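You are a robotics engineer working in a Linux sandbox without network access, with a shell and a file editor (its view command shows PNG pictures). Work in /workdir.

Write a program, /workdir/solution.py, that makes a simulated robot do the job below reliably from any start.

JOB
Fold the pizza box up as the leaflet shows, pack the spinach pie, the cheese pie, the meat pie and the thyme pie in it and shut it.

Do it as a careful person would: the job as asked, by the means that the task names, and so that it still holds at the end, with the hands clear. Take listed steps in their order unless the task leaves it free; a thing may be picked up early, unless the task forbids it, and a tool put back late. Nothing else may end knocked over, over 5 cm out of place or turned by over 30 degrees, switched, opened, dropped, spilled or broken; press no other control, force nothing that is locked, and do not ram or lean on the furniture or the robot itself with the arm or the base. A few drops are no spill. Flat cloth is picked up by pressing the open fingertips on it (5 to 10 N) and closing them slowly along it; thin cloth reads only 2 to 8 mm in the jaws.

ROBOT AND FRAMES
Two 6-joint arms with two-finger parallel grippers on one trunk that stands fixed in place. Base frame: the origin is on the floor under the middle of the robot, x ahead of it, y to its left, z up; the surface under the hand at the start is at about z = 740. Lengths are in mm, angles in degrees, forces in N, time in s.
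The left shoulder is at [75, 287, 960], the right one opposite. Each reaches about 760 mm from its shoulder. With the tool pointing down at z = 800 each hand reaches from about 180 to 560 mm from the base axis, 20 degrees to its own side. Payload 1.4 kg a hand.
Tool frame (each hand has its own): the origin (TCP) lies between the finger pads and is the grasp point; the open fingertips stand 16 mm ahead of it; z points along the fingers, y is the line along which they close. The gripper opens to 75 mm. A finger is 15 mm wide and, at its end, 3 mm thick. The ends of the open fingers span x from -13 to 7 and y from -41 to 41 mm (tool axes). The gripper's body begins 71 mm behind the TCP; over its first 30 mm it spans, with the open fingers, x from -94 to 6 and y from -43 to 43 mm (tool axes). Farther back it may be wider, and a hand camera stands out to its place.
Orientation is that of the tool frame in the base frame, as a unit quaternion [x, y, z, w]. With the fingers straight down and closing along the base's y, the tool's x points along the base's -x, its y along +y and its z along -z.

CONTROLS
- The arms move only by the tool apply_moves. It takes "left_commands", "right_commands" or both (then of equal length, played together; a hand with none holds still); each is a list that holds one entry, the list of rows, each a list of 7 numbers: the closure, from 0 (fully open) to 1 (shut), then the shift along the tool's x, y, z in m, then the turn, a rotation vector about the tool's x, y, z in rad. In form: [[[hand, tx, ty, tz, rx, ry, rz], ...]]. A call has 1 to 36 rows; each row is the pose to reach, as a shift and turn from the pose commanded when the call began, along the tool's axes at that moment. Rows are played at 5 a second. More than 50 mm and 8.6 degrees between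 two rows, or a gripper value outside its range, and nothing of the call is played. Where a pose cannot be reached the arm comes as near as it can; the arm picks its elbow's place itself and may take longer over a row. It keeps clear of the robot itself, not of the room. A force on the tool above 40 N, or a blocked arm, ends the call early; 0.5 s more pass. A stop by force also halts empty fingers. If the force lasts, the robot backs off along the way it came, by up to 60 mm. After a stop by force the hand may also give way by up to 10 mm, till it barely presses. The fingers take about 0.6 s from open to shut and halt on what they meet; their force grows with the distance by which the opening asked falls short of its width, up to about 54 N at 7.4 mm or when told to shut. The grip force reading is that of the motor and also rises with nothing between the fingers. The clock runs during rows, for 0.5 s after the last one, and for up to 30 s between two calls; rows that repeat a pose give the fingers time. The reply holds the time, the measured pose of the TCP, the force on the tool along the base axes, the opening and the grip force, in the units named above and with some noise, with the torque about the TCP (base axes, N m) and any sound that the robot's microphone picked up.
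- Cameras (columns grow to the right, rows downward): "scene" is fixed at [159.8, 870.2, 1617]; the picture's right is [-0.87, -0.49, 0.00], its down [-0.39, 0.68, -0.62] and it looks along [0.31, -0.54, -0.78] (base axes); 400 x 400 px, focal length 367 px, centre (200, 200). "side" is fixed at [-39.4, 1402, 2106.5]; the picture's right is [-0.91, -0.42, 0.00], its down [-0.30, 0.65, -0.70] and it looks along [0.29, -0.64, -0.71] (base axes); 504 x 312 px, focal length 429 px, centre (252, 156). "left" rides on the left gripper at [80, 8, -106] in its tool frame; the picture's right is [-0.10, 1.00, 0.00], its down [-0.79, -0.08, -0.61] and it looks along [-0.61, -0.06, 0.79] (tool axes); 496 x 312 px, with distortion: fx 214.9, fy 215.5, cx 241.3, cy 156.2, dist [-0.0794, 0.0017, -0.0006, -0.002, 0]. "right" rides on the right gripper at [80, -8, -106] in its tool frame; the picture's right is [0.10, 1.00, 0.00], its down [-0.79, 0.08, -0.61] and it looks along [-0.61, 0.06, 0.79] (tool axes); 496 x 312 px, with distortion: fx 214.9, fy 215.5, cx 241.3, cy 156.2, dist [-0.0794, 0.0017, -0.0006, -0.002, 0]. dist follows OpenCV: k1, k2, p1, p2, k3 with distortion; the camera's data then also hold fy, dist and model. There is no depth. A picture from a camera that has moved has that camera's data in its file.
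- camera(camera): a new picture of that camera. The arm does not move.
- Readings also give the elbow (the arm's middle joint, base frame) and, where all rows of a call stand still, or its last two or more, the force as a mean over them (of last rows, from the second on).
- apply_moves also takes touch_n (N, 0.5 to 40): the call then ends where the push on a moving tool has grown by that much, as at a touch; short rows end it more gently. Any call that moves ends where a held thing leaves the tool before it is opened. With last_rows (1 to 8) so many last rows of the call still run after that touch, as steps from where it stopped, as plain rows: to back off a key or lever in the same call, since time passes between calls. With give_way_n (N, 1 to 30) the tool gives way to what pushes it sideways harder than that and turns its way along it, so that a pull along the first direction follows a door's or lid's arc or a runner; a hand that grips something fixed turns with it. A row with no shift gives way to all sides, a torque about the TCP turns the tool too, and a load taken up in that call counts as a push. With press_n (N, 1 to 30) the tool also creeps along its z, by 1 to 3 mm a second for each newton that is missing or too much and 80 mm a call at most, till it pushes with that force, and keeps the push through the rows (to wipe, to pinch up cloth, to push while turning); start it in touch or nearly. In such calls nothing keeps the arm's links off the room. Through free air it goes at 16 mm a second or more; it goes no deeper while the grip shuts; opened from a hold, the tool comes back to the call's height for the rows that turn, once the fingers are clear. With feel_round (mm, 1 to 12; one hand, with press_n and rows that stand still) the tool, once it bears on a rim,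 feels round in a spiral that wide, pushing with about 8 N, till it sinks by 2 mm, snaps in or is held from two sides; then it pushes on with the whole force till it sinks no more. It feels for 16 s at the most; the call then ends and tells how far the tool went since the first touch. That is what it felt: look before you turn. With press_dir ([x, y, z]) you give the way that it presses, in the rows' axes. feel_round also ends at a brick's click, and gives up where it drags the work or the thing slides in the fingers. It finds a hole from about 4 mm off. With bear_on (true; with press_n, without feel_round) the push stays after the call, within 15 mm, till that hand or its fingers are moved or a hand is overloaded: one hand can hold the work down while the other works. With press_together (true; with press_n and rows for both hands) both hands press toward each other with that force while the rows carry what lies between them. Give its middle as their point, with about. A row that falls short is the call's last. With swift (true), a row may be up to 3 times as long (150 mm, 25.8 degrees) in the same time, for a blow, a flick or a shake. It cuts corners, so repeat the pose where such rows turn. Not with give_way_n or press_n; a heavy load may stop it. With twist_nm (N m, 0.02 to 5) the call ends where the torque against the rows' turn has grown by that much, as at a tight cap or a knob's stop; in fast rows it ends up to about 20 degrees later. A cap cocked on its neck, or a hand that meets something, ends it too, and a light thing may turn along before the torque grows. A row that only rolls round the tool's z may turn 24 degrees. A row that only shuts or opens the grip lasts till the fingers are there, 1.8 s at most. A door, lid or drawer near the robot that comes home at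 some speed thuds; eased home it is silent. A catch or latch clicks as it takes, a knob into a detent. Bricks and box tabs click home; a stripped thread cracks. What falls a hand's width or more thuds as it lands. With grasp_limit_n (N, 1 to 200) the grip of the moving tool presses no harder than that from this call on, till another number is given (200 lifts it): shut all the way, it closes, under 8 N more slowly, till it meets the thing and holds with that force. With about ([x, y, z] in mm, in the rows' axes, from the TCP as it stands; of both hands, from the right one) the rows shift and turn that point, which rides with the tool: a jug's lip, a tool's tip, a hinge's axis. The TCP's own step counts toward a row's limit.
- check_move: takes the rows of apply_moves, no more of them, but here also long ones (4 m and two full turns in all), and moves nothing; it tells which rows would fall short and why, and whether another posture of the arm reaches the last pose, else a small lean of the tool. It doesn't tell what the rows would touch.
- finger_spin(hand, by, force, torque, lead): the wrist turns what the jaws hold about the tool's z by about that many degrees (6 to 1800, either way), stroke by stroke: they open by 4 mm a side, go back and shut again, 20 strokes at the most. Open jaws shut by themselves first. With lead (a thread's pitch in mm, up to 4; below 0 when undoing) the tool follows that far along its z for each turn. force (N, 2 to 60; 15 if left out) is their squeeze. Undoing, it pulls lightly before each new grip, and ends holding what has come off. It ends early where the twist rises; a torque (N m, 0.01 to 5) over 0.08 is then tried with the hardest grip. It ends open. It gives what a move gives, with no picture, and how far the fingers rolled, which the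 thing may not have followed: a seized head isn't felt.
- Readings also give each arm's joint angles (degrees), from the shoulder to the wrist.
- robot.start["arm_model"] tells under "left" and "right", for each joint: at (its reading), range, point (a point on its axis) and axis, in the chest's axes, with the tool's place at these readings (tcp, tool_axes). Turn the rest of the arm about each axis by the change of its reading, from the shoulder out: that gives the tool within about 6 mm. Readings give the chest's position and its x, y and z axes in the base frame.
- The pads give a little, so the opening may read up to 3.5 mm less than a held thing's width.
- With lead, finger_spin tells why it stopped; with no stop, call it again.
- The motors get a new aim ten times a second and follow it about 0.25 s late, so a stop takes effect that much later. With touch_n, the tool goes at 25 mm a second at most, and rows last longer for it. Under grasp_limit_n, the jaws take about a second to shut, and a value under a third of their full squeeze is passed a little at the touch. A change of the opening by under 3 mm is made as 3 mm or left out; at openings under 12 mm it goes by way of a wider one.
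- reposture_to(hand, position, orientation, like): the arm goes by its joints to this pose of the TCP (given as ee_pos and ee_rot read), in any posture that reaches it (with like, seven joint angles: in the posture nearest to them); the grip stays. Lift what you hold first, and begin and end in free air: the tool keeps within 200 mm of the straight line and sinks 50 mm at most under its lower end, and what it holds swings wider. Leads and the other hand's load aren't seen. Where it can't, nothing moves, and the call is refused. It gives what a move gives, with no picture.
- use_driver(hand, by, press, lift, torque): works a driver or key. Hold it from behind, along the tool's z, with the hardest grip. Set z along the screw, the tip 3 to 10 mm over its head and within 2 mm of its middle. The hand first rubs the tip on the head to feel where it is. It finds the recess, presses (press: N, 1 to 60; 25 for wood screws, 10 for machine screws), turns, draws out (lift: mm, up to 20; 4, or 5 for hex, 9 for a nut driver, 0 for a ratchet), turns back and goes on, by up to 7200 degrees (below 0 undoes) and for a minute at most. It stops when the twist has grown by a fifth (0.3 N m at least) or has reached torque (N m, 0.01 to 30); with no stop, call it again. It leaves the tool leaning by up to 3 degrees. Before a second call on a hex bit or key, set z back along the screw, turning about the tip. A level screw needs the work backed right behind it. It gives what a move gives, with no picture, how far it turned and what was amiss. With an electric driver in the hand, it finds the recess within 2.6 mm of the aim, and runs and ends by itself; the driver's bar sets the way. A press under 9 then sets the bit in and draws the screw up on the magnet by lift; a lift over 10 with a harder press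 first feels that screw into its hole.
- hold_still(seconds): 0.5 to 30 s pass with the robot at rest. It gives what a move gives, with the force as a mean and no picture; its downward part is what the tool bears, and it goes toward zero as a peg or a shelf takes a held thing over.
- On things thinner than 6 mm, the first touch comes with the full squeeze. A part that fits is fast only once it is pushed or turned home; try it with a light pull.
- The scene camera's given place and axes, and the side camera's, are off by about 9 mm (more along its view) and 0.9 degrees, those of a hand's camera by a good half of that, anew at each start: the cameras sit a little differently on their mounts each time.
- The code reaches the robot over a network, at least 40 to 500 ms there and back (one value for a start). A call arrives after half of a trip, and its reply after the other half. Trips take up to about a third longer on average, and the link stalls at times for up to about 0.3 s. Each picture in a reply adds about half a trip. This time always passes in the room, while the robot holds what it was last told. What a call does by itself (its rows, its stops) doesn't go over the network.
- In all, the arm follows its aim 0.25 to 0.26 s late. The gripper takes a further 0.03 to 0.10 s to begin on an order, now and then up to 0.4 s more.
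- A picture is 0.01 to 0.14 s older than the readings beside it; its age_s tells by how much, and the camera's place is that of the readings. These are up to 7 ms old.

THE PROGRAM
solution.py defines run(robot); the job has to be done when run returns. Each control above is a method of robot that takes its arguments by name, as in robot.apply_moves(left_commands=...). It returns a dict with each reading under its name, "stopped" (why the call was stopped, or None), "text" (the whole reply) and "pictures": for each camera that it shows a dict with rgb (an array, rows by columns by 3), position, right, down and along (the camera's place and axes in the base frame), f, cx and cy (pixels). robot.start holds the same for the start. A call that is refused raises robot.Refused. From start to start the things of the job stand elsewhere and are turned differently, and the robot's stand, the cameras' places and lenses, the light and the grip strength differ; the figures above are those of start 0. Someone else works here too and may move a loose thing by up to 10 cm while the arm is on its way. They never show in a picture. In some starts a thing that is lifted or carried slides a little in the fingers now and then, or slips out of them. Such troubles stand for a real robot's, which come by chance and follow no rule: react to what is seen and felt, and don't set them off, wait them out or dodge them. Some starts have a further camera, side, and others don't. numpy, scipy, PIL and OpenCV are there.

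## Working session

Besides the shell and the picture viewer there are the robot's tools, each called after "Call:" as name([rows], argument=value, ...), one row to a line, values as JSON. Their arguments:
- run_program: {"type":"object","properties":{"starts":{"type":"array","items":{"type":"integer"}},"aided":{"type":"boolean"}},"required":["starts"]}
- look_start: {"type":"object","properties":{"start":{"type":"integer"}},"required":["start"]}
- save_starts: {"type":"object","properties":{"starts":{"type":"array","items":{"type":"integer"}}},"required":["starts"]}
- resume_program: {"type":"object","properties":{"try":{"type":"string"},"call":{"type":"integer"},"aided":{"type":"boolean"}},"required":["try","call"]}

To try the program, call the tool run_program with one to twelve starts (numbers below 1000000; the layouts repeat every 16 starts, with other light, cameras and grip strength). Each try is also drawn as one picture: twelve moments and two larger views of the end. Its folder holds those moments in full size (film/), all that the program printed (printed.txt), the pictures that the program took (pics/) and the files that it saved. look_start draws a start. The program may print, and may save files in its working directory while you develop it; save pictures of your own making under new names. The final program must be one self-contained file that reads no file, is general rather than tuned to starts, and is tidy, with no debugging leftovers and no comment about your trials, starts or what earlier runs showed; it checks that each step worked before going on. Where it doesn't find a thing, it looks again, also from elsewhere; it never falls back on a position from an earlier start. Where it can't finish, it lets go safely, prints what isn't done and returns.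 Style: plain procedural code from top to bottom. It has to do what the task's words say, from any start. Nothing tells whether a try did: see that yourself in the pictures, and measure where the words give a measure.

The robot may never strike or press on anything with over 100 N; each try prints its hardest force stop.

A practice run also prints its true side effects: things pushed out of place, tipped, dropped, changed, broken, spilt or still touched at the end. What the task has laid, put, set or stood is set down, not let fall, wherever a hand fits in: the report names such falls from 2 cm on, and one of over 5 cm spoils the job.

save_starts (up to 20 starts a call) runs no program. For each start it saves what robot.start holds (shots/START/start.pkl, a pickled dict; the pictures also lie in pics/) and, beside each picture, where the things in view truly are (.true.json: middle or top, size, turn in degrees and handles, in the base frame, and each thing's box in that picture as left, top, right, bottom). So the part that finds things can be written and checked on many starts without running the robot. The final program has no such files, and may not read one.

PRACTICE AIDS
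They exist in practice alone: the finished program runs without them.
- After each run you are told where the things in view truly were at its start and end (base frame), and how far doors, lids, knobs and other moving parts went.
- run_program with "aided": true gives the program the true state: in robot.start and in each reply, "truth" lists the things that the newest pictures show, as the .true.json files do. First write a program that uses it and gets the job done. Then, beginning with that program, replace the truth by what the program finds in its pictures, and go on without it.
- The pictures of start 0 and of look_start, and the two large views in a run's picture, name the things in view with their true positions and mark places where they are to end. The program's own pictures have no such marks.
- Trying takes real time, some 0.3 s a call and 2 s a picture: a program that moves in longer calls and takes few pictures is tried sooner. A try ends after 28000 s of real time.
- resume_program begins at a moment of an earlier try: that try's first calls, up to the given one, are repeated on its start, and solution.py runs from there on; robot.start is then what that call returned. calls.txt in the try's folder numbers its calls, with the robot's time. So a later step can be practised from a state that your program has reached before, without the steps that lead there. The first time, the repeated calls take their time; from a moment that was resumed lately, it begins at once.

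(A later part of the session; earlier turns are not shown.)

```bash
cd /workdir && head -24 runs/031_start10/printed.txt | cut -c1-250 | sed 's/  */ /g'
```

```text
#374 front start (22, -1, 28) tips [ -20.6 -223.6 1.4] [ -20.6 -223.6 1.4] lag [1.7 1.1 7.8] [ 0.2 -0.3 0.2] F [-2.4 -1.2 7. ] op 0.0 44.8
 T: ns=80.0
#378 front push tips [ -23.1 -213.7 1.6] [ -23.1 -213.7 1.6] lag [ 0.4 -24.2 -3.4] [-5. -0.1 -2.1] F [-1.5 -5.2 2.7] op 0.0 44.9
 T: ns=80.0
#382 wall 34 plan [ -22. -205.8 46.9] trim [0. 0. 0.] tips [ -18.9 -172.8 58.8] [ -18.9 -172.8 58.8] lag [-3.5 -2.7 -4.1] [-0.9 0.5 0.1] F [1.1 0.4 0. ] op 0.0 44.9
 T: ns=80.0
#386 wall 58 plan [ -22. -178.6 83.3] trim [0. 0. 0.] tips [ -23.9 -158.5 86.8] [ -23.9 -158.5 86.8] lag [-1.1 -1.1 -3.2] [-0.3 0.2 -0.1] F [ 0.2 -0.2 -0.8] op 0.0 44.6
 T: ns=80.0
#390 wall 82 plan [ -22. -138.2 93.5] trim [0. 0. 0.] tips [ -20.4 -124.1 103.3] [ -20.4 -124.1 103.3] lag [-1.7 -1.3 0.4] [-0. -0.2 0.1] F [ 0.3 -0.2 1.2] op 0.0 45.1
 T: ns=80.0
#394 wall 106 plan [-22. -98.4 94.4] trim [ 1.5 -6.8 -3. ] tips [ -20.3 -104.2 93.6] [-23.3 -86.8 99.5] lag [-0.8 -1.1 0.3] [-0.1 -0.2 0. ] F [-0.5 -0.8 -0.5] op 18.6 0.2
 T: ns=80.0
#398 wall 120 plan [-22. -87.7 92.3] trim [ 5.7 -14.9 -3.3] tips [-23.2 -97.4 84.6] [-27.4 -73.5 92.7] lag [ 0.2 -0.1 1.6] [ 0.1 -0.3 0. ] F [-1.6 -2.3 -0.4] op 25.6 0.1
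 T: ns=80.0
#402 wall 135 plan [-22. -79.2 87.8] trim [ 11.8 -14.1 4. ] tips [ -27.9 -112.7 66.7] [-32.3 -79.5 75.5] lag [ 0.9 -1.3 2.3] [ 0.4 -0.3 0. ] F [-0.8 -0.4 0.6] op 34.6 0.1
 T: ns=80.0
#406 wall 150 plan [-22. -72.2 81.3] trim [17.2 -5.3 14.5] tips [ -28.3 -128.3 57.4] [-32.5 -85.8 63.9] lag [ 0.9 -0.5 2.1] [ 0.5 -0.4 0.4] F [-0.3 -0.6 -0.1] op 43.2 0.0
 T: ns=80.0
#410 wall 165 plan [-22. -66.7 72.4] trim [22.6 8.3 24.7] tips [ -30.2 -140.2 53.2] [-33.4 -88.2 55.4] lag [-0.7 -1.2 1.4] [0.4 0.1 0.3] F [-0.9 -1.9 0.8] op 52.2 0.0
 T: ns=80.0
#414 wall 180 plan [-22. -63.9 62.3] trim [24.9 15.5 29.9] tips [ -25.2 -127.5 55.2] [-27.1 -75.3 53.6] lag [-0.5 -1.1 1.1] [ 0.1 -0.3 0.2] F [-3. -1.7 0. ] op 52.2 0.1
 T: ns=80.0
#418 wall 195 plan [-22. -63.9 52. ] trim [25.6 17.9 31.1] tips [ -22.8 -113. 52.6] [-23.7 -67.9 50. ] lag [-1. -1.5 1.4] [-0. 0.3 -0. ] F [-0.5 -1.4 -0.4] op 45.2 0.1
 T: ns=80.0
```

```bash
cd /workdir && ls && wc -l src/*.py
```

```text
boxm.py
core.py
d.sh
dry.py
e1.py
e10.py
e11.py
e12.py
e13.py
e14.py
e15.py
e16.py
e17.py
e2.py
e3.py
e4.py
e5.py
e6.py
e7.py
e8.py
e9.py
ecommon.py
empty.py
h0.py
h1.py
kin.py
lib0.py
m.py
mk.sh
mv.py
pics
res5.pkl
runs
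shots
solution.py
src
start0
t.py
v
   54 src/00_head.py
   74 src/10_arm.py
   98 src/20_box.py
  258 src/30_see.py
  235 src/40_move.py
  502 src/50_steps.py
   83 src/80_dev.py
 1304 total
```

```bash
cd /workdir && cat src/00_head.py src/10_arm.py src/20_box.py
```

```text
"""Folds a pizza box from its flat blank, packs four pies into it and shuts it."""
from types import SimpleNamespace

import cv2
import numpy as np
from scipy.spatial.transform import Rotation

TABLE = 740.0
HANDS = ("left", "right")
UP = np.array([0.0, 0.0, 1.0])


class Failed(Exception):
    """A step could not be done."""


# ---------------------------------------------------------------- small geometry

def turn(axis, degrees):
    x, y, z = axis
    c, s = np.cos(np.radians(degrees)), np.sin(np.radians(degrees))
    k = 1 - c
    return np.array([[c + x * x * k, x * y * k - z * s, x * z * k + y * s],
                     [y * x * k + z * s, c + y * y * k, y * z * k - x * s],
                     [z * x * k - y * s, z * y * k + x * s, c + z * z * k]])


def from_vector(degrees):
    size = np.linalg.norm(degrees)
    return turn(np.asarray(degrees) / size, size) if size > 1e-9 else np.eye(3)


def to_vector(R):
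    return np.degrees(Rotation.from_matrix(R).as_rotvec())


def unit(v):
    v = np.asarray(v, float)
    return v / (np.linalg.norm(v, axis=-1, keepdims=True) + 1e-12)


def cross(a, b):
    return np.stack([a[..., 1] * b[..., 2] - a[..., 2] * b[..., 1],
                     a[..., 2] * b[..., 0] - a[..., 0] * b[..., 2],
                     a[..., 0] * b[..., 1] - a[..., 1] * b[..., 0]], -1)


def tool_axes(z, y):
    """The tool's axes with the fingers along z, closing as nearly along y as may be."""
    z = unit(z)
    x = unit(cross(np.asarray(y, float), z))
    return np.array([x, cross(z, x), z]).T


# ---------------------------------------------------------------- the arms

JOINTS = [0, 1, 3, 4, 5, 6]
LINK_MASS = np.array([1.2, 0.8, 0.45, 0.4, 0.7])
# How an arm differs from its readings: joint offsets, joint scale, sag per N m,
# place and lean of its foot, place and lean of its camera.
OFFSET, SCALE, SAG, FOOT, MOUNT = slice(0, 6), slice(6, 12), slice(12, 16), slice(16, 22), slice(22, 28)
ARM_MEAN = np.r_[np.zeros(12), 0.0, 0.4, 0.6, 0.3, np.zeros(12)]
ARM_SPREAD = np.r_[[2.0] * 3, [3.0] * 3, [1.0] * 6, 0.2, 0.4, 0.6, 0.6, 9, 7, 4, 1, 1.2, 1, 4, 4, 4, 0.5, 0.5, 0.5]
MID_JOINTS = np.array([0, 20, 90, 60, 90, 0])


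def make_arm(start, hand):
    model = start["arm_model"][hand]
    chest, axes = np.array(start["chest position"]), np.array(start["chest axes"]).T
    return SimpleNamespace(
        at=np.array(model["at"])[JOINTS], range=np.array(model["range"])[JOINTS],
        points=np.array(model["point"])[JOINTS] @ axes.T + chest,
        axes=unit(np.array(model["axis"])[JOINTS] @ axes.T), tcp=axes @ model["tcp"] + chest,
        R=Rotation.from_matrix(axes @ np.array(model["tool_axes"]).T).as_matrix())


def forward(arm, q):
    """The tool's place and axes, and each joint's place and axis, at these joint angles."""
    R, t = np.eye(3), np.zeros(3)
    points, axes = np.empty((6, 3)), np.empty((6, 3))
    for i in range(6):
        points[i], axes[i] = R @ arm.points[i] + t, R @ arm.axes[i]
        R = R @ turn(arm.axes[i], q[i] - arm.at[i])
        t = points[i] - R @ arm.points[i]
    return R @ arm.tcp + t, R @ arm.R, points, axes


def weight_torques(p, R, points, axes):
    centres = np.vstack([(points[1:4] + points[2:5]) / 2, points[5], p + R @ [-40, 0, -80]])
    arms = [LINK_MASS[j - 1:] @ (centres[j - 1:] - points[j]) for j in range(1, 5)]
    return 9.81e-3 * (cross(np.array(arms), -UP) * axes[1:5]).sum(1)


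def true_forward(arm, errors, q):
    """Where the tool truly is when the joints read q."""
    sag = np.r_[0, errors[SAG] * weight_torques(*forward(arm, q)), 0]
    p, R, points, axes = forward(arm, q + errors[OFFSET] + errors[SCALE] * (q - MID_JOINTS) / 100 + sag)
    lean, foot = from_vector(errors[FOOT][3:]), arm.points[0]
    shift = foot + errors[FOOT][:3] - lean @ foot
    return lean @ p + shift, lean @ R, points @ lean.T + shift, axes @ lean.T


def error_effects(arm, errors, q, point):
    """Shift (mm) and turn (degrees) of a point on the tool for a unit of each of the arm's errors."""
    p, R, points, axes = true_forward(arm, errors, q)
    joint = np.vstack([np.radians(cross(axes, point - points)).T, axes.T])
    foot = np.eye(6)
    foot[:3, 3:] = np.radians(cross(np.eye(3), point - arm.points[0])).T
    return np.hstack([joint, joint * (q - MID_JOINTS) / 100, joint[:, 1:5] * weight_torques(p, R, points, axes),
                      foot, np.zeros((6, 6))])


def inverse(arm, errors, p, R, q):
    """Joint readings that bring the tool truly to a pose, and how far they fall short of it."""
    for _ in range(40):
        now, axes_now, points, axes = true_forward(arm, errors, q)
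        miss = np.r_[p - now, 3.5 * to_vector(R @ axes_now.T)]
        if np.linalg.norm(miss) < 0.1:
            break
        J = np.vstack([np.radians(cross(axes, now - points)).T, 3.5 * axes.T])
        step = np.linalg.solve(J.T @ J + 0.005 * np.eye(6), J.T @ miss)
        moved = np.clip(q + step * min(1, 25 / np.abs(step).max()), arm.range[:, 0] + 1, arm.range[:, 1] - 1)
        if np.abs(moved - q).max() < 0.005:
            break
        q = moved
    return q, np.linalg.norm(miss)


# ---------------------------------------------------------------- the blank
# Flat, in mm from the middle of its bottom: u across it, v along it toward the lid.

HALF_CARD = 1.5


def mirrored(points):
    return [(-u, v) for u, v in points[::-1]]


def symmetric(points):
    return points + mirrored(points)


SIDE = [(96.5, -98.3), (149.7, -98.3), (149.7, 98.3), (96.5, 98.3)]
BACK_EAR = [(98.8, 98.3), (147.9, 98.3), (147.9, 137.5), (138.3, 159), (98.8, 159)]
FRONT_EAR = [(u, -v) for u, v in BACK_EAR[::-1]]
WING = [(91.9, 163), (103, 167.6), (116.6, 180.4), (126.6, 195.6), (135, 212.6), (135, 326), (91.9, 341.6)]
INNER = [(36, -213.5), (38, -216.5), (68, -216.5), (70, -213.5), (90.6, -213.5), (93.4, -161.5)]
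# Each panel: what it hangs on, a point of its crease, the crease's axis, its outline.
PANELS = {
    "bottom": (None, None, None, symmetric([(96.5, -101.6), (96.5, 101.6)])),
    "far side": ("bottom", (96.5, 0), (0, -1), SIDE),
    "near side": ("bottom", (-96.5, 0), (0, 1), mirrored(SIDE)),
    "far front ear": ("far side", (123, -98.3), (-1, 0), FRONT_EAR),
    "near front ear": ("near side", (-123, -98.3), (-1, 0), mirrored(FRONT_EAR)),
    "far back ear": ("far side", (123, 98.3), (1, 0), BACK_EAR),
    "near back ear": ("near side", (-123, 98.3), (1, 0), mirrored(BACK_EAR)),
    "front": ("bottom", (0, -101.6), (-1, 0), symmetric([(96, -154.8), (96, -101.6)])),
    "top": ("front", (0, -154.8), (-1, 0), symmetric([(93.4, -161.5), (93.4, -154.8)])),
    "inner": ("top", (0, -161.5), (-1, 0), symmetric(INNER)),
    "back": ("bottom", (0, 101.6), (1, 0), symmetric([(95.5, 101.6), (95.5, 154.6)])),
    "lid": ("back", (0, 154.6), (1, 0), symmetric([(91.9, 154.6), (91.9, 348.2)])),
    "far wing": ("lid", (91.9, 270), (0, -1), WING),
    "near wing": ("lid", (-91.9, 270), (0, 1), mirrored(WING)),
    "flap": ("lid", (0, 348.2), (1, 0), symmetric([(85.7, 348.2), (74.4, 392.5)])),
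}
NAMES = list(PANELS)
OUTLINES = [np.array(panel[3], float) for panel in PANELS.values()]
# The box's state: x, y and heading of its bottom, then the angle of each crease.
CREASE = {name: 2 + k for k, name in enumerate(NAMES) if k}


def hangs_on(name, other):
    return name is not None and (name == other or hangs_on(PANELS[name][0], other))


CARRIES = np.array([[hangs_on(name, other) for other in NAMES[1:]] for name in NAMES], float)


def panel_frames(box):
    """For each panel the turn and shift that take it from the flat blank to its place."""
    R, t = np.empty((len(NAMES), 3, 3)), np.empty((len(NAMES), 3))
    R[0], t[0] = turn(UP, box[2]), (box[0], box[1], TABLE + HALF_CARD)
    for name, index in CREASE.items():
        parent, point, axis, _ = PANELS[name]
        k, j, point = index - 2, NAMES.index(parent), np.array([*point, 0.0])
        R[k] = R[j] @ turn((*axis, 0), box[index])
        t[k] = t[j] + R[j] @ point - R[k] @ point
    return R, t


def placed(frames, panel, local):
    return np.einsum("nij,nj->ni", frames[0][panel], local) + frames[1][panel]


def within(outline, points):
    a, b = outline[:, None], np.roll(outline, -1, 0)[:, None]
    spans = (a[..., 1] > points[:, 1]) != (b[..., 1] > points[:, 1])
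    x = a[..., 0] + (points[:, 1] - a[..., 1]) * (b[..., 0] - a[..., 0]) / (b[..., 1] - a[..., 1] + 1e-12)
    return (spans & (points[:, 0] < x)).sum(0) % 2 == 1


def first_card(frames, eye, points):
    """On each ray from the eye through a point: how far (1 at the point) the first card lies, and which."""
    nearest, which = np.full(len(points), np.inf), np.full(len(points), -1)
    for k, outline in enumerate(OUTLINES):
        origin, rays = (eye - frames[1][k]) @ frames[0][k], (points - eye) @ frames[0][k]
        for face in (-HALF_CARD, HALF_CARD):
            far = (face - origin[2]) / (rays[:, 2] + 1e-12)
            met = (far > 0) & (far < nearest) & within(outline, origin[:2] + far[:, None] * rays[:, :2])
            nearest[met], which[met] = far[met], k
    return nearest, which


def edge_points(spacing):
    rows = []
    for k, outline in enumerate(OUTLINES):
        for a, b in zip(outline, np.roll(outline, -1, 0)):
            count = int(np.linalg.norm(b - a) / spacing)
            rows += [(k, *(a + (b - a) * (i + 0.5) / count), 0, *unit(b - a), 0) for i in range(count)]
    rows = np.array(rows)
    return rows[:, 0].astype(int), rows[:, 1:4], rows[:, 4:7]


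EDGE_PANEL, EDGE_POINT, EDGE_WAY = edge_points(5.0)
```

```bash
cd /workdir && cat src/40_move.py
```

```text
# ---------------------------------------------------------------- moving
# Poses are true ones; the estimate of the arm's errors turns them into commands.

TIP = np.array([2.0, 0.0, 16.0])
STIFFNESS = np.array([160.0, 80.0, 80.0, 12.0, 10.5, 11.0])
TRUNK = (np.array([-150.0, -430.0, 800.0]), np.array([152.0, 430.0, 850.0]))


def begin(robot):
    start = robot.start
    job = SimpleNamespace(robot=robot, arm={hand: make_arm(start, hand) for hand in HANDS},
                          q={}, aim={}, told={}, grip={}, tray=None)
    job.x = np.r_[np.zeros(17), ARM_MEAN, ARM_MEAN, np.zeros(12)]
    job.P = np.diag(np.r_[30, 30, 4, [0.2] * 14, ARM_SPREAD, ARM_SPREAD, FIXED_SPREAD, FIXED_SPREAD] ** 2)
    note(job, start)
    for hand in HANDS:
        resume(job, hand)
        job.grip[hand] = start[hand + "_opening"]
    return job


def note(job, reply):
    job.reading = reply
    for hand in HANDS:
        q = np.array(reply[hand + "_joint angles"])[JOINTS]
        p, R, points, axes = forward(job.arm[hand], q)
        J = np.radians(cross(axes, p - points)).T
        job.q[hand] = q + J.T @ np.linalg.solve(J @ J.T + 4 * np.eye(3), reply[hand + "_ee_pos"] - p)


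def resume(job, hand):
    """Takes the pose that the arm has for the one commanded, as at the start or after a stop."""
    job.aim[hand] = job.q[hand].copy()
    job.told[hand] = forward(job.arm[hand], job.q[hand])[:2]


def pose(job, hand):
    return true_forward(job.arm[hand], job.x[PART[hand]], job.q[hand])[:2]


def aimed_pose(job, hand):
    return true_forward(job.arm[hand], job.x[PART[hand]], job.aim[hand])[:2]


def opening_of(job, hand):
    return job.reading[hand + "_opening"]


def force_on(job, hand):
    return np.array(job.reading.get(hand + "_mean force", job.reading[hand + "_wrist_force"]))


def solve(job, hand, p, R, q=None):
    """The joint readings for a pose, or None if it is out of reach."""
    q, miss = inverse(job.arm[hand], job.x[PART[hand]], p, R, job.aim[hand] if q is None else q)
    return q if miss < 1 else None


def hand_points(opening):
    """Points on the hand behind its fingertips, in tool axes."""
    points = [(x, y, z) for x in (6, -44, -94) for y in (-43, 0, 43) for z in (-71, -101)]
    points += [(x, side * (opening / 2 + out), -60) for side in (-1, 1) for x, out in ((6, 20), (-35, 15), (-72, 8))]
    points += [(92, y, z) for y in (-22, 22) for z in (-92, -122)] + [(45, 0, -112)]
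    points += [(-44 + 40 * np.cos(a), 40 * np.sin(a), z) for a in np.arange(6) * np.pi / 3 for z in (-140, -190)]
    return np.array(points)


def from_block(points, low, high):
    return np.linalg.norm(np.maximum(np.maximum(low - points, points - high), 0), axis=-1).min()


def from_capsule(points, a, b, radius):
    share = np.clip((points - a) @ (b - a) / ((b - a) @ (b - a)), 0, 1)
    return np.linalg.norm(points - a - share[:, None] * (b - a), axis=1).min() - radius


def from_card(frames, points):
    return min(from_block((points - t) @ R, (*outline.min(0), -HALF_CARD), (*outline.max(0), HALF_CARD))
               for R, t, outline in zip(*frames, OUTLINES))


def clearance(job, hand, q, opening, frames, tips=False):
    """The room (mm) left between a hand and the robot, the table, the tray and the box."""
    p, R, joints, _ = true_forward(job.arm[hand], job.x[PART[hand]], q)
    points = hand_points(opening)
    if tips:
        points = np.vstack([points, [(x, y * opening / 2, z) for x, z in ((2, 16), (-25, -15)) for y in (-1, 1)]])
    points = points @ R.T + p
    other = HANDS[hand == "left"]
    room = [from_block(points, *TRUNK) - 25, from_block(joints[3:5], *TRUNK) - 70, points[:, 2].min() - TABLE - 8,
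            from_capsule(points, joints[0] - 70 * UP, joints[1], 70), from_capsule(points, joints[1], joints[2], 55),
            from_card(frames, points) - 6]
    room += [from_capsule(points, a, b, radius + 12) for a, b, radius in arm_capsules(job, other, job.q[other])]
    if job.tray is not None:
        room.append(from_block((points - job.tray[0]) @ job.tray[1], -TRAY_BLOCK, TRAY_BLOCK) - 8)
    return min(room)


def ease(job, hand, poses):
    """How much room and joint travel is left over a list of (place, axes, opening); below 0 it can't be done."""
    q, least, limits, frames = MID_JOINTS * 1.0, np.inf, job.arm[hand].range, panel_frames(job.x[BOX])
    for p, R, opening in poses:
        q = solve(job, hand, p, R, q)
        if q is None:
            return -np.inf
        travel_left = min((q - limits[:, 0]).min() - 3, (limits[:, 1] - q).min() - 3, (q[2] - 25) / 2)
        least = min(least, 2 * travel_left, clearance(job, hand, q, opening, frames))
        if least < 0:
            break
    return least


def choose(job, hand, styles, poses_of, enough=20):
    """The first of the styles whose poses leave enough room, else the roomiest that can be done, else None."""
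    best, most = None, 0
    for style in styles:
        room = ease(job, hand, poses_of(style))
        if room >= enough:
            return style
        if room >= most:
            best, most = style, room
    return best


def downward(job, hand, point, lean, roll):
    """Tool axes with the fingers leaning out from the arm's foot toward a point, rolled about their length."""
    away = point - job.arm[hand].points[0]
    return turn(UP, np.degrees(np.arctan2(away[1], away[0]))) @ turn((0, 1, 0), -lean) @ turn(UP, roll) \
        @ np.diag([-1.0, 1.0, -1.0])


def play(job, hand, steps, **options):
    """Plays a list of (joint readings, opening) as rows. Gives why it was stopped, or None."""
    steps = list(steps)
    while steps:
        (p0, R0), rows = job.told[hand], []
        while steps and len(rows) < 36 and (not rows or np.linalg.norm(rows[-1][4:]) < 2.5):
            q, opening = steps.pop(0)
            p, R = forward(job.arm[hand], q)[:2]
            rows.append([float(np.clip(1 - opening / 75, 0, 1)), *((p - p0) @ R0 / 1000).tolist(),
                         *np.radians(to_vector(R0.T @ R)).tolist()])
        commands = {hand + "_commands": [rows]}
        verdict = job.robot.check_move(**commands)["text"]
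        if "fall short" in verdict:
            raise Failed(verdict)
        reply = job.robot.apply_moves(**commands, **options)
        note(job, reply)
        job.told[hand], job.aim[hand], job.grip[hand] = (p, R), q, opening
        if reply["stopped"]:
            for each in HANDS:
                resume(job, each)
            return reply["stopped"]
    return None


def follow(job, hand, way, speed=10.0, spin=4.0, rest=1, **options):
    """Goes along straight lines through the poses of way, each (place, axes, opening)."""
    q, (p0, R0), steps = job.aim[hand], aimed_pose(job, hand), []
    for p, R, opening in way:
        swing = to_vector(R @ R0.T)
        count = int(max(np.linalg.norm(p - p0) / speed, np.linalg.norm(swing) / spin)) + 1
        for share in np.arange(1, count + 1) / count:
            q = solve(job, hand, p0 + share * (p - p0), from_vector(share * swing) @ R0, q)
            if q is None:
                raise Failed("a pose is out of the %s arm's reach" % hand)
            steps.append((q, opening))
        p0, R0 = p, R
    return play(job, hand, steps + steps[-1:] * rest, **options)


def joint_steps(arm, q0, q):
    poses = [forward(arm, q0 + share * (q - q0))[:2] for share in np.linspace(0, 1, 11)]
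    pace = max(max(np.linalg.norm(b[0] - a[0]) / 38, np.linalg.norm(to_vector(b[1] @ a[1].T)) / 7.5)
               for a, b in zip(poses, poses[1:]))
    count = int(10 * pace) + 1
    return [q0 + (q - q0) * (i + 1) / count for i in range(count)]


def travel(job, hand, p, R, opening):
    """Goes by the joints through free air, as high and as far out as it must."""
    if np.abs(job.aim[hand] - job.q[hand]).max() > 2:
        resume(job, hand)
    q0, q = job.aim[hand], solve(job, hand, p, R, MID_JOINTS * 1.0)
    if q is None:
        raise Failed("a pose is out of the %s arm's reach" % hand)
    frames, wide = panel_frames(job.x[BOX]), max(opening, job.grip[hand])
    needed = min(15, *(clearance(job, hand, end, wide, frames, True) - 3 for end in (q0, q)))
    paths = []
    for rise, out in ((0, 0), (6, 0), (12, 0), (4, 15), (20, 0), (12, 15), (8, 30), (30, 0), (20, 30), (42, 0)):
        lift = np.array([0, 0.6 * out - rise, -out, 0.6 * rise + 0.4 * out, 0, 0])
        stops = np.clip([q0, q0 + lift, q + lift, q] if rise else [q0, q], *(job.arm[hand].range + (1, -1)).T)
        path = [step for a, b in zip(stops, stops[1:]) for step in joint_steps(job.arm[hand], a, b)]
        paths.append((min(clearance(job, hand, step, wide, frames, True) for step in path), path))
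        if paths[-1][0] >= needed:
            break
    room, path = max(paths, key=lambda option: option[0])
    if room < min(needed, 0) - 5:
        raise Failed("the %s hand has no free way" % hand)
    if play(job, hand, [(step, opening) for step in path + path[-1:] * 2]):
        raise Failed("the %s hand was stopped on its way" % hand)


def bearing(job, hand, p, R, force, point):
    """The pose to command so that the soft arm rests at (p, R) and pushes with this force at the point."""
    q = solve(job, hand, p, R)
    if q is None:
        raise Failed("a pose is out of the %s arm's reach" % hand)
    arm, errors = job.arm[hand], job.x[PART[hand]]
    points, axes = true_forward(arm, errors, q)[2:]
    give = np.degrees(cross(axes, point - points) @ force / 1000 / STIFFNESS)
    return true_forward(arm, errors, q + give * min(1, 21 / (np.abs(give).max() + 1e-9)))[:2]


def pressing(job, hand, p, R, newtons, point):
    """As bearing, for a push down that spares the soft wrist as far as friction allows."""
    line = point - (p + R @ (-44, 0, -190))
    slant = line[:2] / -line[2]
    slant *= min(1, 0.2 / (np.linalg.norm(slant) + 1e-9))
    return bearing(job, hand, p, R, newtons * np.r_[slant, -1], point)


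def settle(job, hand, p, R, opening, tries=2, within=1.0):
    """Takes out what the joints' friction leaves between the tool and a pose."""
    for _ in range(tries):
        now, axes = pose(job, hand)
        if np.linalg.norm(now - p) < within and np.linalg.norm(to_vector(R @ axes.T)) < 0.6 * within:
            break
        aim, aim_axes = aimed_pose(job, hand)
        follow(job, hand, [(aim + p - now, R @ axes.T @ aim_axes, opening)])


def look(job, *cameras):
    return [make_view(job, camera, job.robot.camera(camera=camera)["pictures"][camera]) for camera in cameras]
```

```bash
cd /workdir && sed -n 1,260p src/50_steps.py
```

```text
# ---------------------------------------------------------------- finding the box

TRAY_BLOCK = np.array([88.0, 98.0, 24.0])


def heading(job):
    return turn(UP, job.x[2])


def at(job, u, v, height):
    return heading(job) @ (u, v, 0) + (job.x[0], job.x[1], TABLE + height)


def observe(job, *cameras):
    views = look(job, *cameras)
    job.x, job.P, counts = fit_views(job, views)
    return views, counts


def unsettle(job, shift, swing):
    """Lets the box's place be less sure, as after it has been touched."""
    for index, spread in enumerate((shift, shift, swing)):
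        loosen(job, index, spread)


def view_from(job, hand, target, distance, roll=0, least_lean=0):
    """Brings a hand to where its camera sees the target in the free half of its picture."""
    def poses_of(style):
        R = downward(job, hand, target, *style[:2])
        return [(target - R @ (style[2] * unit([-0.28, 0, 0.96]) + (80, 0, -106)), R, 75)]

    styles = [(lean, roll * share, distance + extra) for extra in (0, 60) for share in (1, 0.6, 0)
              for lean in range(least_lean, 61, 10)]
    style = choose(job, hand, styles, poses_of, 25)
    if style is None:
        return False
    travel(job, hand, *poses_of(style)[0])
    return True


def facing(job, hand):
    """The quarter turn from the box's u axis that a hand's camera faces most nearly."""
    x = aimed_pose(job, hand)[1][:, 0] @ heading(job)
    return 90 * round(np.degrees(np.arctan2(-x[1], -x[0])) / 90)


def survey(job, v, way=None, distance=250, hand="left"):
    """Looks at the box around a point of its middle line, facing this many degrees from its u axis."""
    target = at(job, 0, v, 0)
    away = target - job.arm[hand].points[0]
    roll = job.x[2] + (facing(job, hand) if way is None else way) - np.degrees(np.arctan2(away[1], away[0]))
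    view_from(job, hand, target, distance, (roll + 180) % 360 - 180)
    return observe(job, hand, "scene")


def calibrate(job, hand, sights):
    for u, v, distance, roll, lean in sights:
        if view_from(job, hand, at(job, u, v, 0), distance, roll, lean):
            views = look(job, hand)
            learn_mount(job, views[0])
            job.x, job.P, _ = fit_views(job, views)


def felt_height(job, hand, local, height):
    """Learns from a point of the hand that rests on something at this height over the table."""
    p, R = pose(job, hand)
    point, row = p + R @ local, np.zeros(len(job.x))
    row[PART[hand]] = error_effects(job.arm[hand], job.x[PART[hand]], job.q[hand], point)[2]
    miss = TABLE + height - point[2]
    if abs(miss) < 8:
        measure(job, row, miss, 0.8)


# ---------------------------------------------------------------- raising a flap that lies flat

WIDTH = {"near side": 53.2, "far side": 53.2, "near wing": 43.1, "far wing": 43.1, "flap": 44.3, "inner": 52.0}
SIDE_PLACES, WING_PLACES = (0, -30, 30, -60, 60, -84, 84), (0, -40, 40)
PLACES = {"near side": SIDE_PLACES, "far side": SIDE_PLACES, "near wing": WING_PLACES, "far wing": WING_PLACES,
          "flap": (0, -30, 30, -58, 58), "inner": (0, -18, 18)}


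def hinge(job, name, along):
    """A point on a crease, and the level direction from there out over its flap."""
    parent, point, axis, _ = PANELS[name]
    R, t = (part[NAMES.index(parent)] for part in panel_frames(job.x[BOX]))
    axis = np.array([*axis, 0.0])
    return R @ ((*point, 0) + along * axis) + t, unit(cross(UP, R @ axis))


def rising(out, degrees):
    return out * np.cos(np.radians(degrees)) + UP * np.sin(np.radians(degrees))


def jaws(out, side, tilt, inner_tip, opening):
    """The pose with one fingertip at a point and the other further out, the hand tilted inward."""
    R = tool_axes(rising(out, tilt - 90), side * rising(out, tilt))
    return inner_tip + rising(out, tilt) * opening / 2 - R @ TIP, R


def flap_site(job, name, tilts, last_pose):
    """Where along a flap, which way round and how far tilted the left hand can work on it, or None."""
    def site_of(style):
        crease, out = hinge(job, name, style[0])
        return SimpleNamespace(hand="left", name=name, along=style[0], side=style[1], tilt=style[2],
                               crease=crease, out=out, extra=0.0)

    def poses_of(style):
        site = site_of(style)
        tip, wide, last = last_pose(site)
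        return [(*jaws(site.out, site.side, 0, tip + 70 * UP, wide), wide),
                (*jaws(site.out, site.side, -3, tip, wide), wide), last]

    for tilt in tilts:
        style = choose(job, "left", [(along, side, tilt) for along in PLACES[name] for side in (1, -1)], poses_of)
        if style:
            return site_of(style)
    return None


def pinning_site(job, name, tilts, inset, gap):
    def last_pose(site):
        tip = site.crease - inset * site.out
        wide = min(75, inset + 8 + WIDTH[name] * np.cos(np.radians(job.x[CREASE[name]])))
        return tip, wide, (*jaws(site.out, site.side, site.tilt + 3, tip - 6 * UP, gap), gap)

    return flap_site(job, name, tilts, last_pose)


def clamping_site(job, name, tilts):
    def last_pose(site):
        wide = WIDTH[name] * np.cos(np.radians(job.x[CREASE[name]])) + 18
        return site.crease - 12 * site.out, wide, (*fork_pose(site, grip_depth(job, name), 92 + site.tilt, 2 + site.tilt), 3)

    return flap_site(job, name, tilts, last_pose)


def straddle(job, site, spare, wide):
    """Sets one fingertip a little beyond a flap's edge and the other on the card inside its crease."""
    hand, name = site.hand, site.name
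    for above in (True, False):
        site.crease, site.out = hinge(job, name, site.along)
        angle = np.radians(job.x[CREASE[name]])
        site.reach = WIDTH[name] * np.cos(angle) + HALF_CARD * np.sin(angle)
        site.tip = site.crease + (site.reach + spare - wide) * site.out + HALF_CARD * UP
        p, R = jaws(site.out, site.side, LEVEL_TILT, site.tip, wide)
        if above:
            travel(job, hand, p + (WIDTH[name] * np.sin(angle) + 45) * UP, R, wide)
            unsettle(job, 1.5, 0.3)
            observe(job, hand)
    follow(job, hand, [(p + 6 * UP, R, wide)], speed=12, grasp_limit_n=200)
    settle(job, hand, p + 6 * UP, R, wide, within=1.2)
    aim, axes = aimed_pose(job, hand)
    follow(job, hand, [(aim - 11 * UP, axes, wide)], speed=3)
    felt_height(job, hand, TIP, 1.2)


def pinned(job, site, tilt, gap, newtons, slant, share=0.0):
    """The pose to command for the inner fingertip to pin the card down, pushing inward by a share of that."""
    force = -newtons * ((1 + site.extra) * UP + slant * site.out)
    return bearing(job, site.hand, *jaws(site.out, site.side, tilt, site.tip, gap), force, site.tip + share * gap * site.out)


def pin(job, site, tilt, gap, newtons, slant, share, opening):
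    """Pins the card down, and makes up for what the push then lacks."""
    follow(job, site.hand, [(*pinned(job, site, tilt, gap, newtons, slant, share), opening)], speed=14, rest=2)
    site.extra = float(np.clip(site.extra + 1 - (force_on(job, site.hand)[2] + 1.5) / newtons, -0.2, 0.3))


def leave(job, site, tilt, gap):
    """Eases off a flap, lets it spring back and rises."""
    hand, out, side = site.hand, site.out, site.side
    follow(job, hand, [(*pinned(job, site, tilt, 75, 6, 0), 75)], speed=14, rest=2)
    follow(job, hand, [(*jaws(out, side, tilt, site.tip + 5 * UP, 75), 75)], speed=20, spin=6, rest=0)


def pinch_flap(job, site, inset):
    """Pinches a low flap's edge against a fingertip that pins the card, and tilts it up. Tells if it held."""
    hand, start = site.hand, job.x[CREASE[site.name]]
    wide = min(75, WIDTH[site.name] + inset + 10)
    straddle(job, site, 4.5, wide)
    gap = min(wide - 8, site.reach + inset)
    follow(job, hand, [(*pinned(job, site, LEVEL_TILT, wide, 11, 0.33, 0.45), wide)], speed=14, rest=0)
    site.tip = site.crease + (site.reach - gap) * site.out + HALF_CARD * UP
    follow(job, hand, [(*pinned(job, site, LEVEL_TILT, gap, 11, 0.33, 0.45), gap - 1)], rest=4)
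    pin(job, site, LEVEL_TILT, gap, 25, 0.2, 0.1, gap - 1)
    follow(job, hand, [(*pinned(job, site, LEVEL_TILT, gap, 25, 0.2, 0.1), 0)], rest=3, grasp_limit_n=20)
    way = [(*pinned(job, site, tilt, gap, np.interp(tilt, (22, 45), (25, 16)), np.interp(tilt, (18, 45), (0.2, -0.3)), -0.2), 0)
           for tilt in np.linspace(0, site.tilt, int(site.tilt / 2.5))]
    stopped = follow(job, hand, way, speed=30, spin=6, rest=15)
    held = not stopped and opening_of(job, hand) > WIDTH[site.name] - 16
    DEBUG(job, site, 'pinch')
    leave(job, site, site.tilt, gap)
    follow(job, hand, [(*jaws(site.out, site.side, 0, site.tip + 65 * UP, 75), 75)], speed=14, spin=6)
    loosen(job, CREASE[site.name], 6, max(start, 0.65 * (site.tilt + start + inset / 2 - 12) if held else 8))
    unsettle(job, 4, 1.2)
    return held


def fork_pose(site, depth, angle, tilt):
    """The pose whose outer pad has a flap's edge that deep, while the inner fingertip rides on its face."""
    out, width, slant = site.out, WIDTH[site.name], np.radians(angle - tilt)
    gap = min(width * np.cos(slant), depth / np.tan(slant)) + 3 * np.sin(slant)
    edge = site.crease + width * rising(out, angle) + HALF_CARD * np.sin(slant) * rising(out, tilt)
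    return jaws(out, site.side, tilt, edge + depth * rising(out, tilt - 90) - gap * rising(out, tilt), gap)


def grip_depth(job, name):
    return min(22, WIDTH[name] * np.sin(np.radians(job.x[CREASE[name]])) - HALF_CARD)


def stand_flap(job, site):
    """Shuts the jaws on a flap that is part way up, which stands it between them, and tilts it inward."""
    hand = site.hand
    straddle(job, site, 7, min(75, WIDTH[site.name] * np.cos(np.radians(job.x[CREASE[site.name]])) + 18))
    start, depth = job.x[CREASE[site.name]], grip_depth(job, site.name)
    way = [(*fork_pose(site, depth, angle, 0), 0) for angle in np.linspace(start, 90, 20)]
    if start > 30:
        follow(job, hand, [(*way[0][:2], job.grip[hand])], rest=0)
    follow(job, hand, way[:1], rest=4, grasp_limit_n=22)
    follow(job, hand, way[1:], rest=2)
    held = 0.8 < opening_of(job, hand) < 9
    way = [fork_pose(site, depth, 90 + tilt, tilt) for tilt in np.arange(site.tilt, -1, -3.0)[::-1]]
    if held:
        follow(job, hand, [(p - 3 * UP, R, 0) for p, R in way], speed=14, rest=18, grasp_limit_n=50)
        DEBUG(job, site, 'stand')
        follow(job, hand, [(p, R, 0) for p, R in way[::-2]], speed=25, spin=6.5, rest=0)
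    follow(job, hand, [(*way[0], 55)], rest=3)
    follow(job, hand, [(way[0][0] + 45 * UP, way[0][1], 55)], speed=14)
    loosen(job, CREASE[site.name], 8, max(start, rest_angle(87 + site.tilt)) if held else start)
    unsettle(job, 6, 2)


def rest_angle(bend):
    return 0.64 * (bend - 11)


def crease_flap(job, site, bend):
    """Pins the card well inside a standing flap, and bends the flap down over it by closing the jaws."""
    hand, tilt = site.hand, site.tilt
    straddle(job, site, 5, 75)
    pin(job, site, 0, 75, 17, 0.1, 0, 75)
    follow(job, hand, [(*pinned(job, site, step, 75, 14, 0.1), 75) for step in np.linspace(0, tilt, 11)], speed=30, spin=6)
    inset = (site.crease - site.tip) @ site.out
    radius, way = inset * np.sin(np.radians(tilt)) + 2, []
    last = np.sqrt(inset ** 2 + radius ** 2 + 2 * inset * radius * np.cos(np.radians(bend)))
    for gap in np.arange(last, 72, 3.2)[::-1]:
        angle = np.arccos(np.clip((gap ** 2 - inset ** 2 - radius ** 2) / (2 * inset * radius), -1, 0))
        past = max(np.degrees(angle) - 90 - tilt, 0)
        lean = np.degrees(np.arcsin(radius * np.sin(angle) / gap)) - 2 if past else tilt
        way.append((*pinned(job, site, lean, gap, np.interp(gap - last, (18, 30), (21, 16)), 0.28, past / 90), gap - 1))
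    ease_off = (*pinned(job, site, lean, 75, 12, 0.1), 75)
    follow(job, hand, way + way[-1:] * (28 - len(way)) + [ease_off], speed=45, spin=8, rest=0)
    DEBUG(job, site, 'crease %.0f inset %.0f last %.1f lean %.0f' % (bend, inset, last, lean))
    follow(job, hand, [(*pinned(job, site, 0, 75, 8, 0), 75)], speed=14, rest=0)
    follow(job, hand, [(*jaws(site.out, site.side, 0, site.tip + rise * UP, 75), 75) for rise in (6, 75)], speed=14, spin=6)
    loosen(job, CREASE[site.name], 8, max(job.x[CREASE[site.name]], rest_angle(bend - 4)))
    unsettle(job, 6, 2)


def raise_flap(job, name, least, wish):
```

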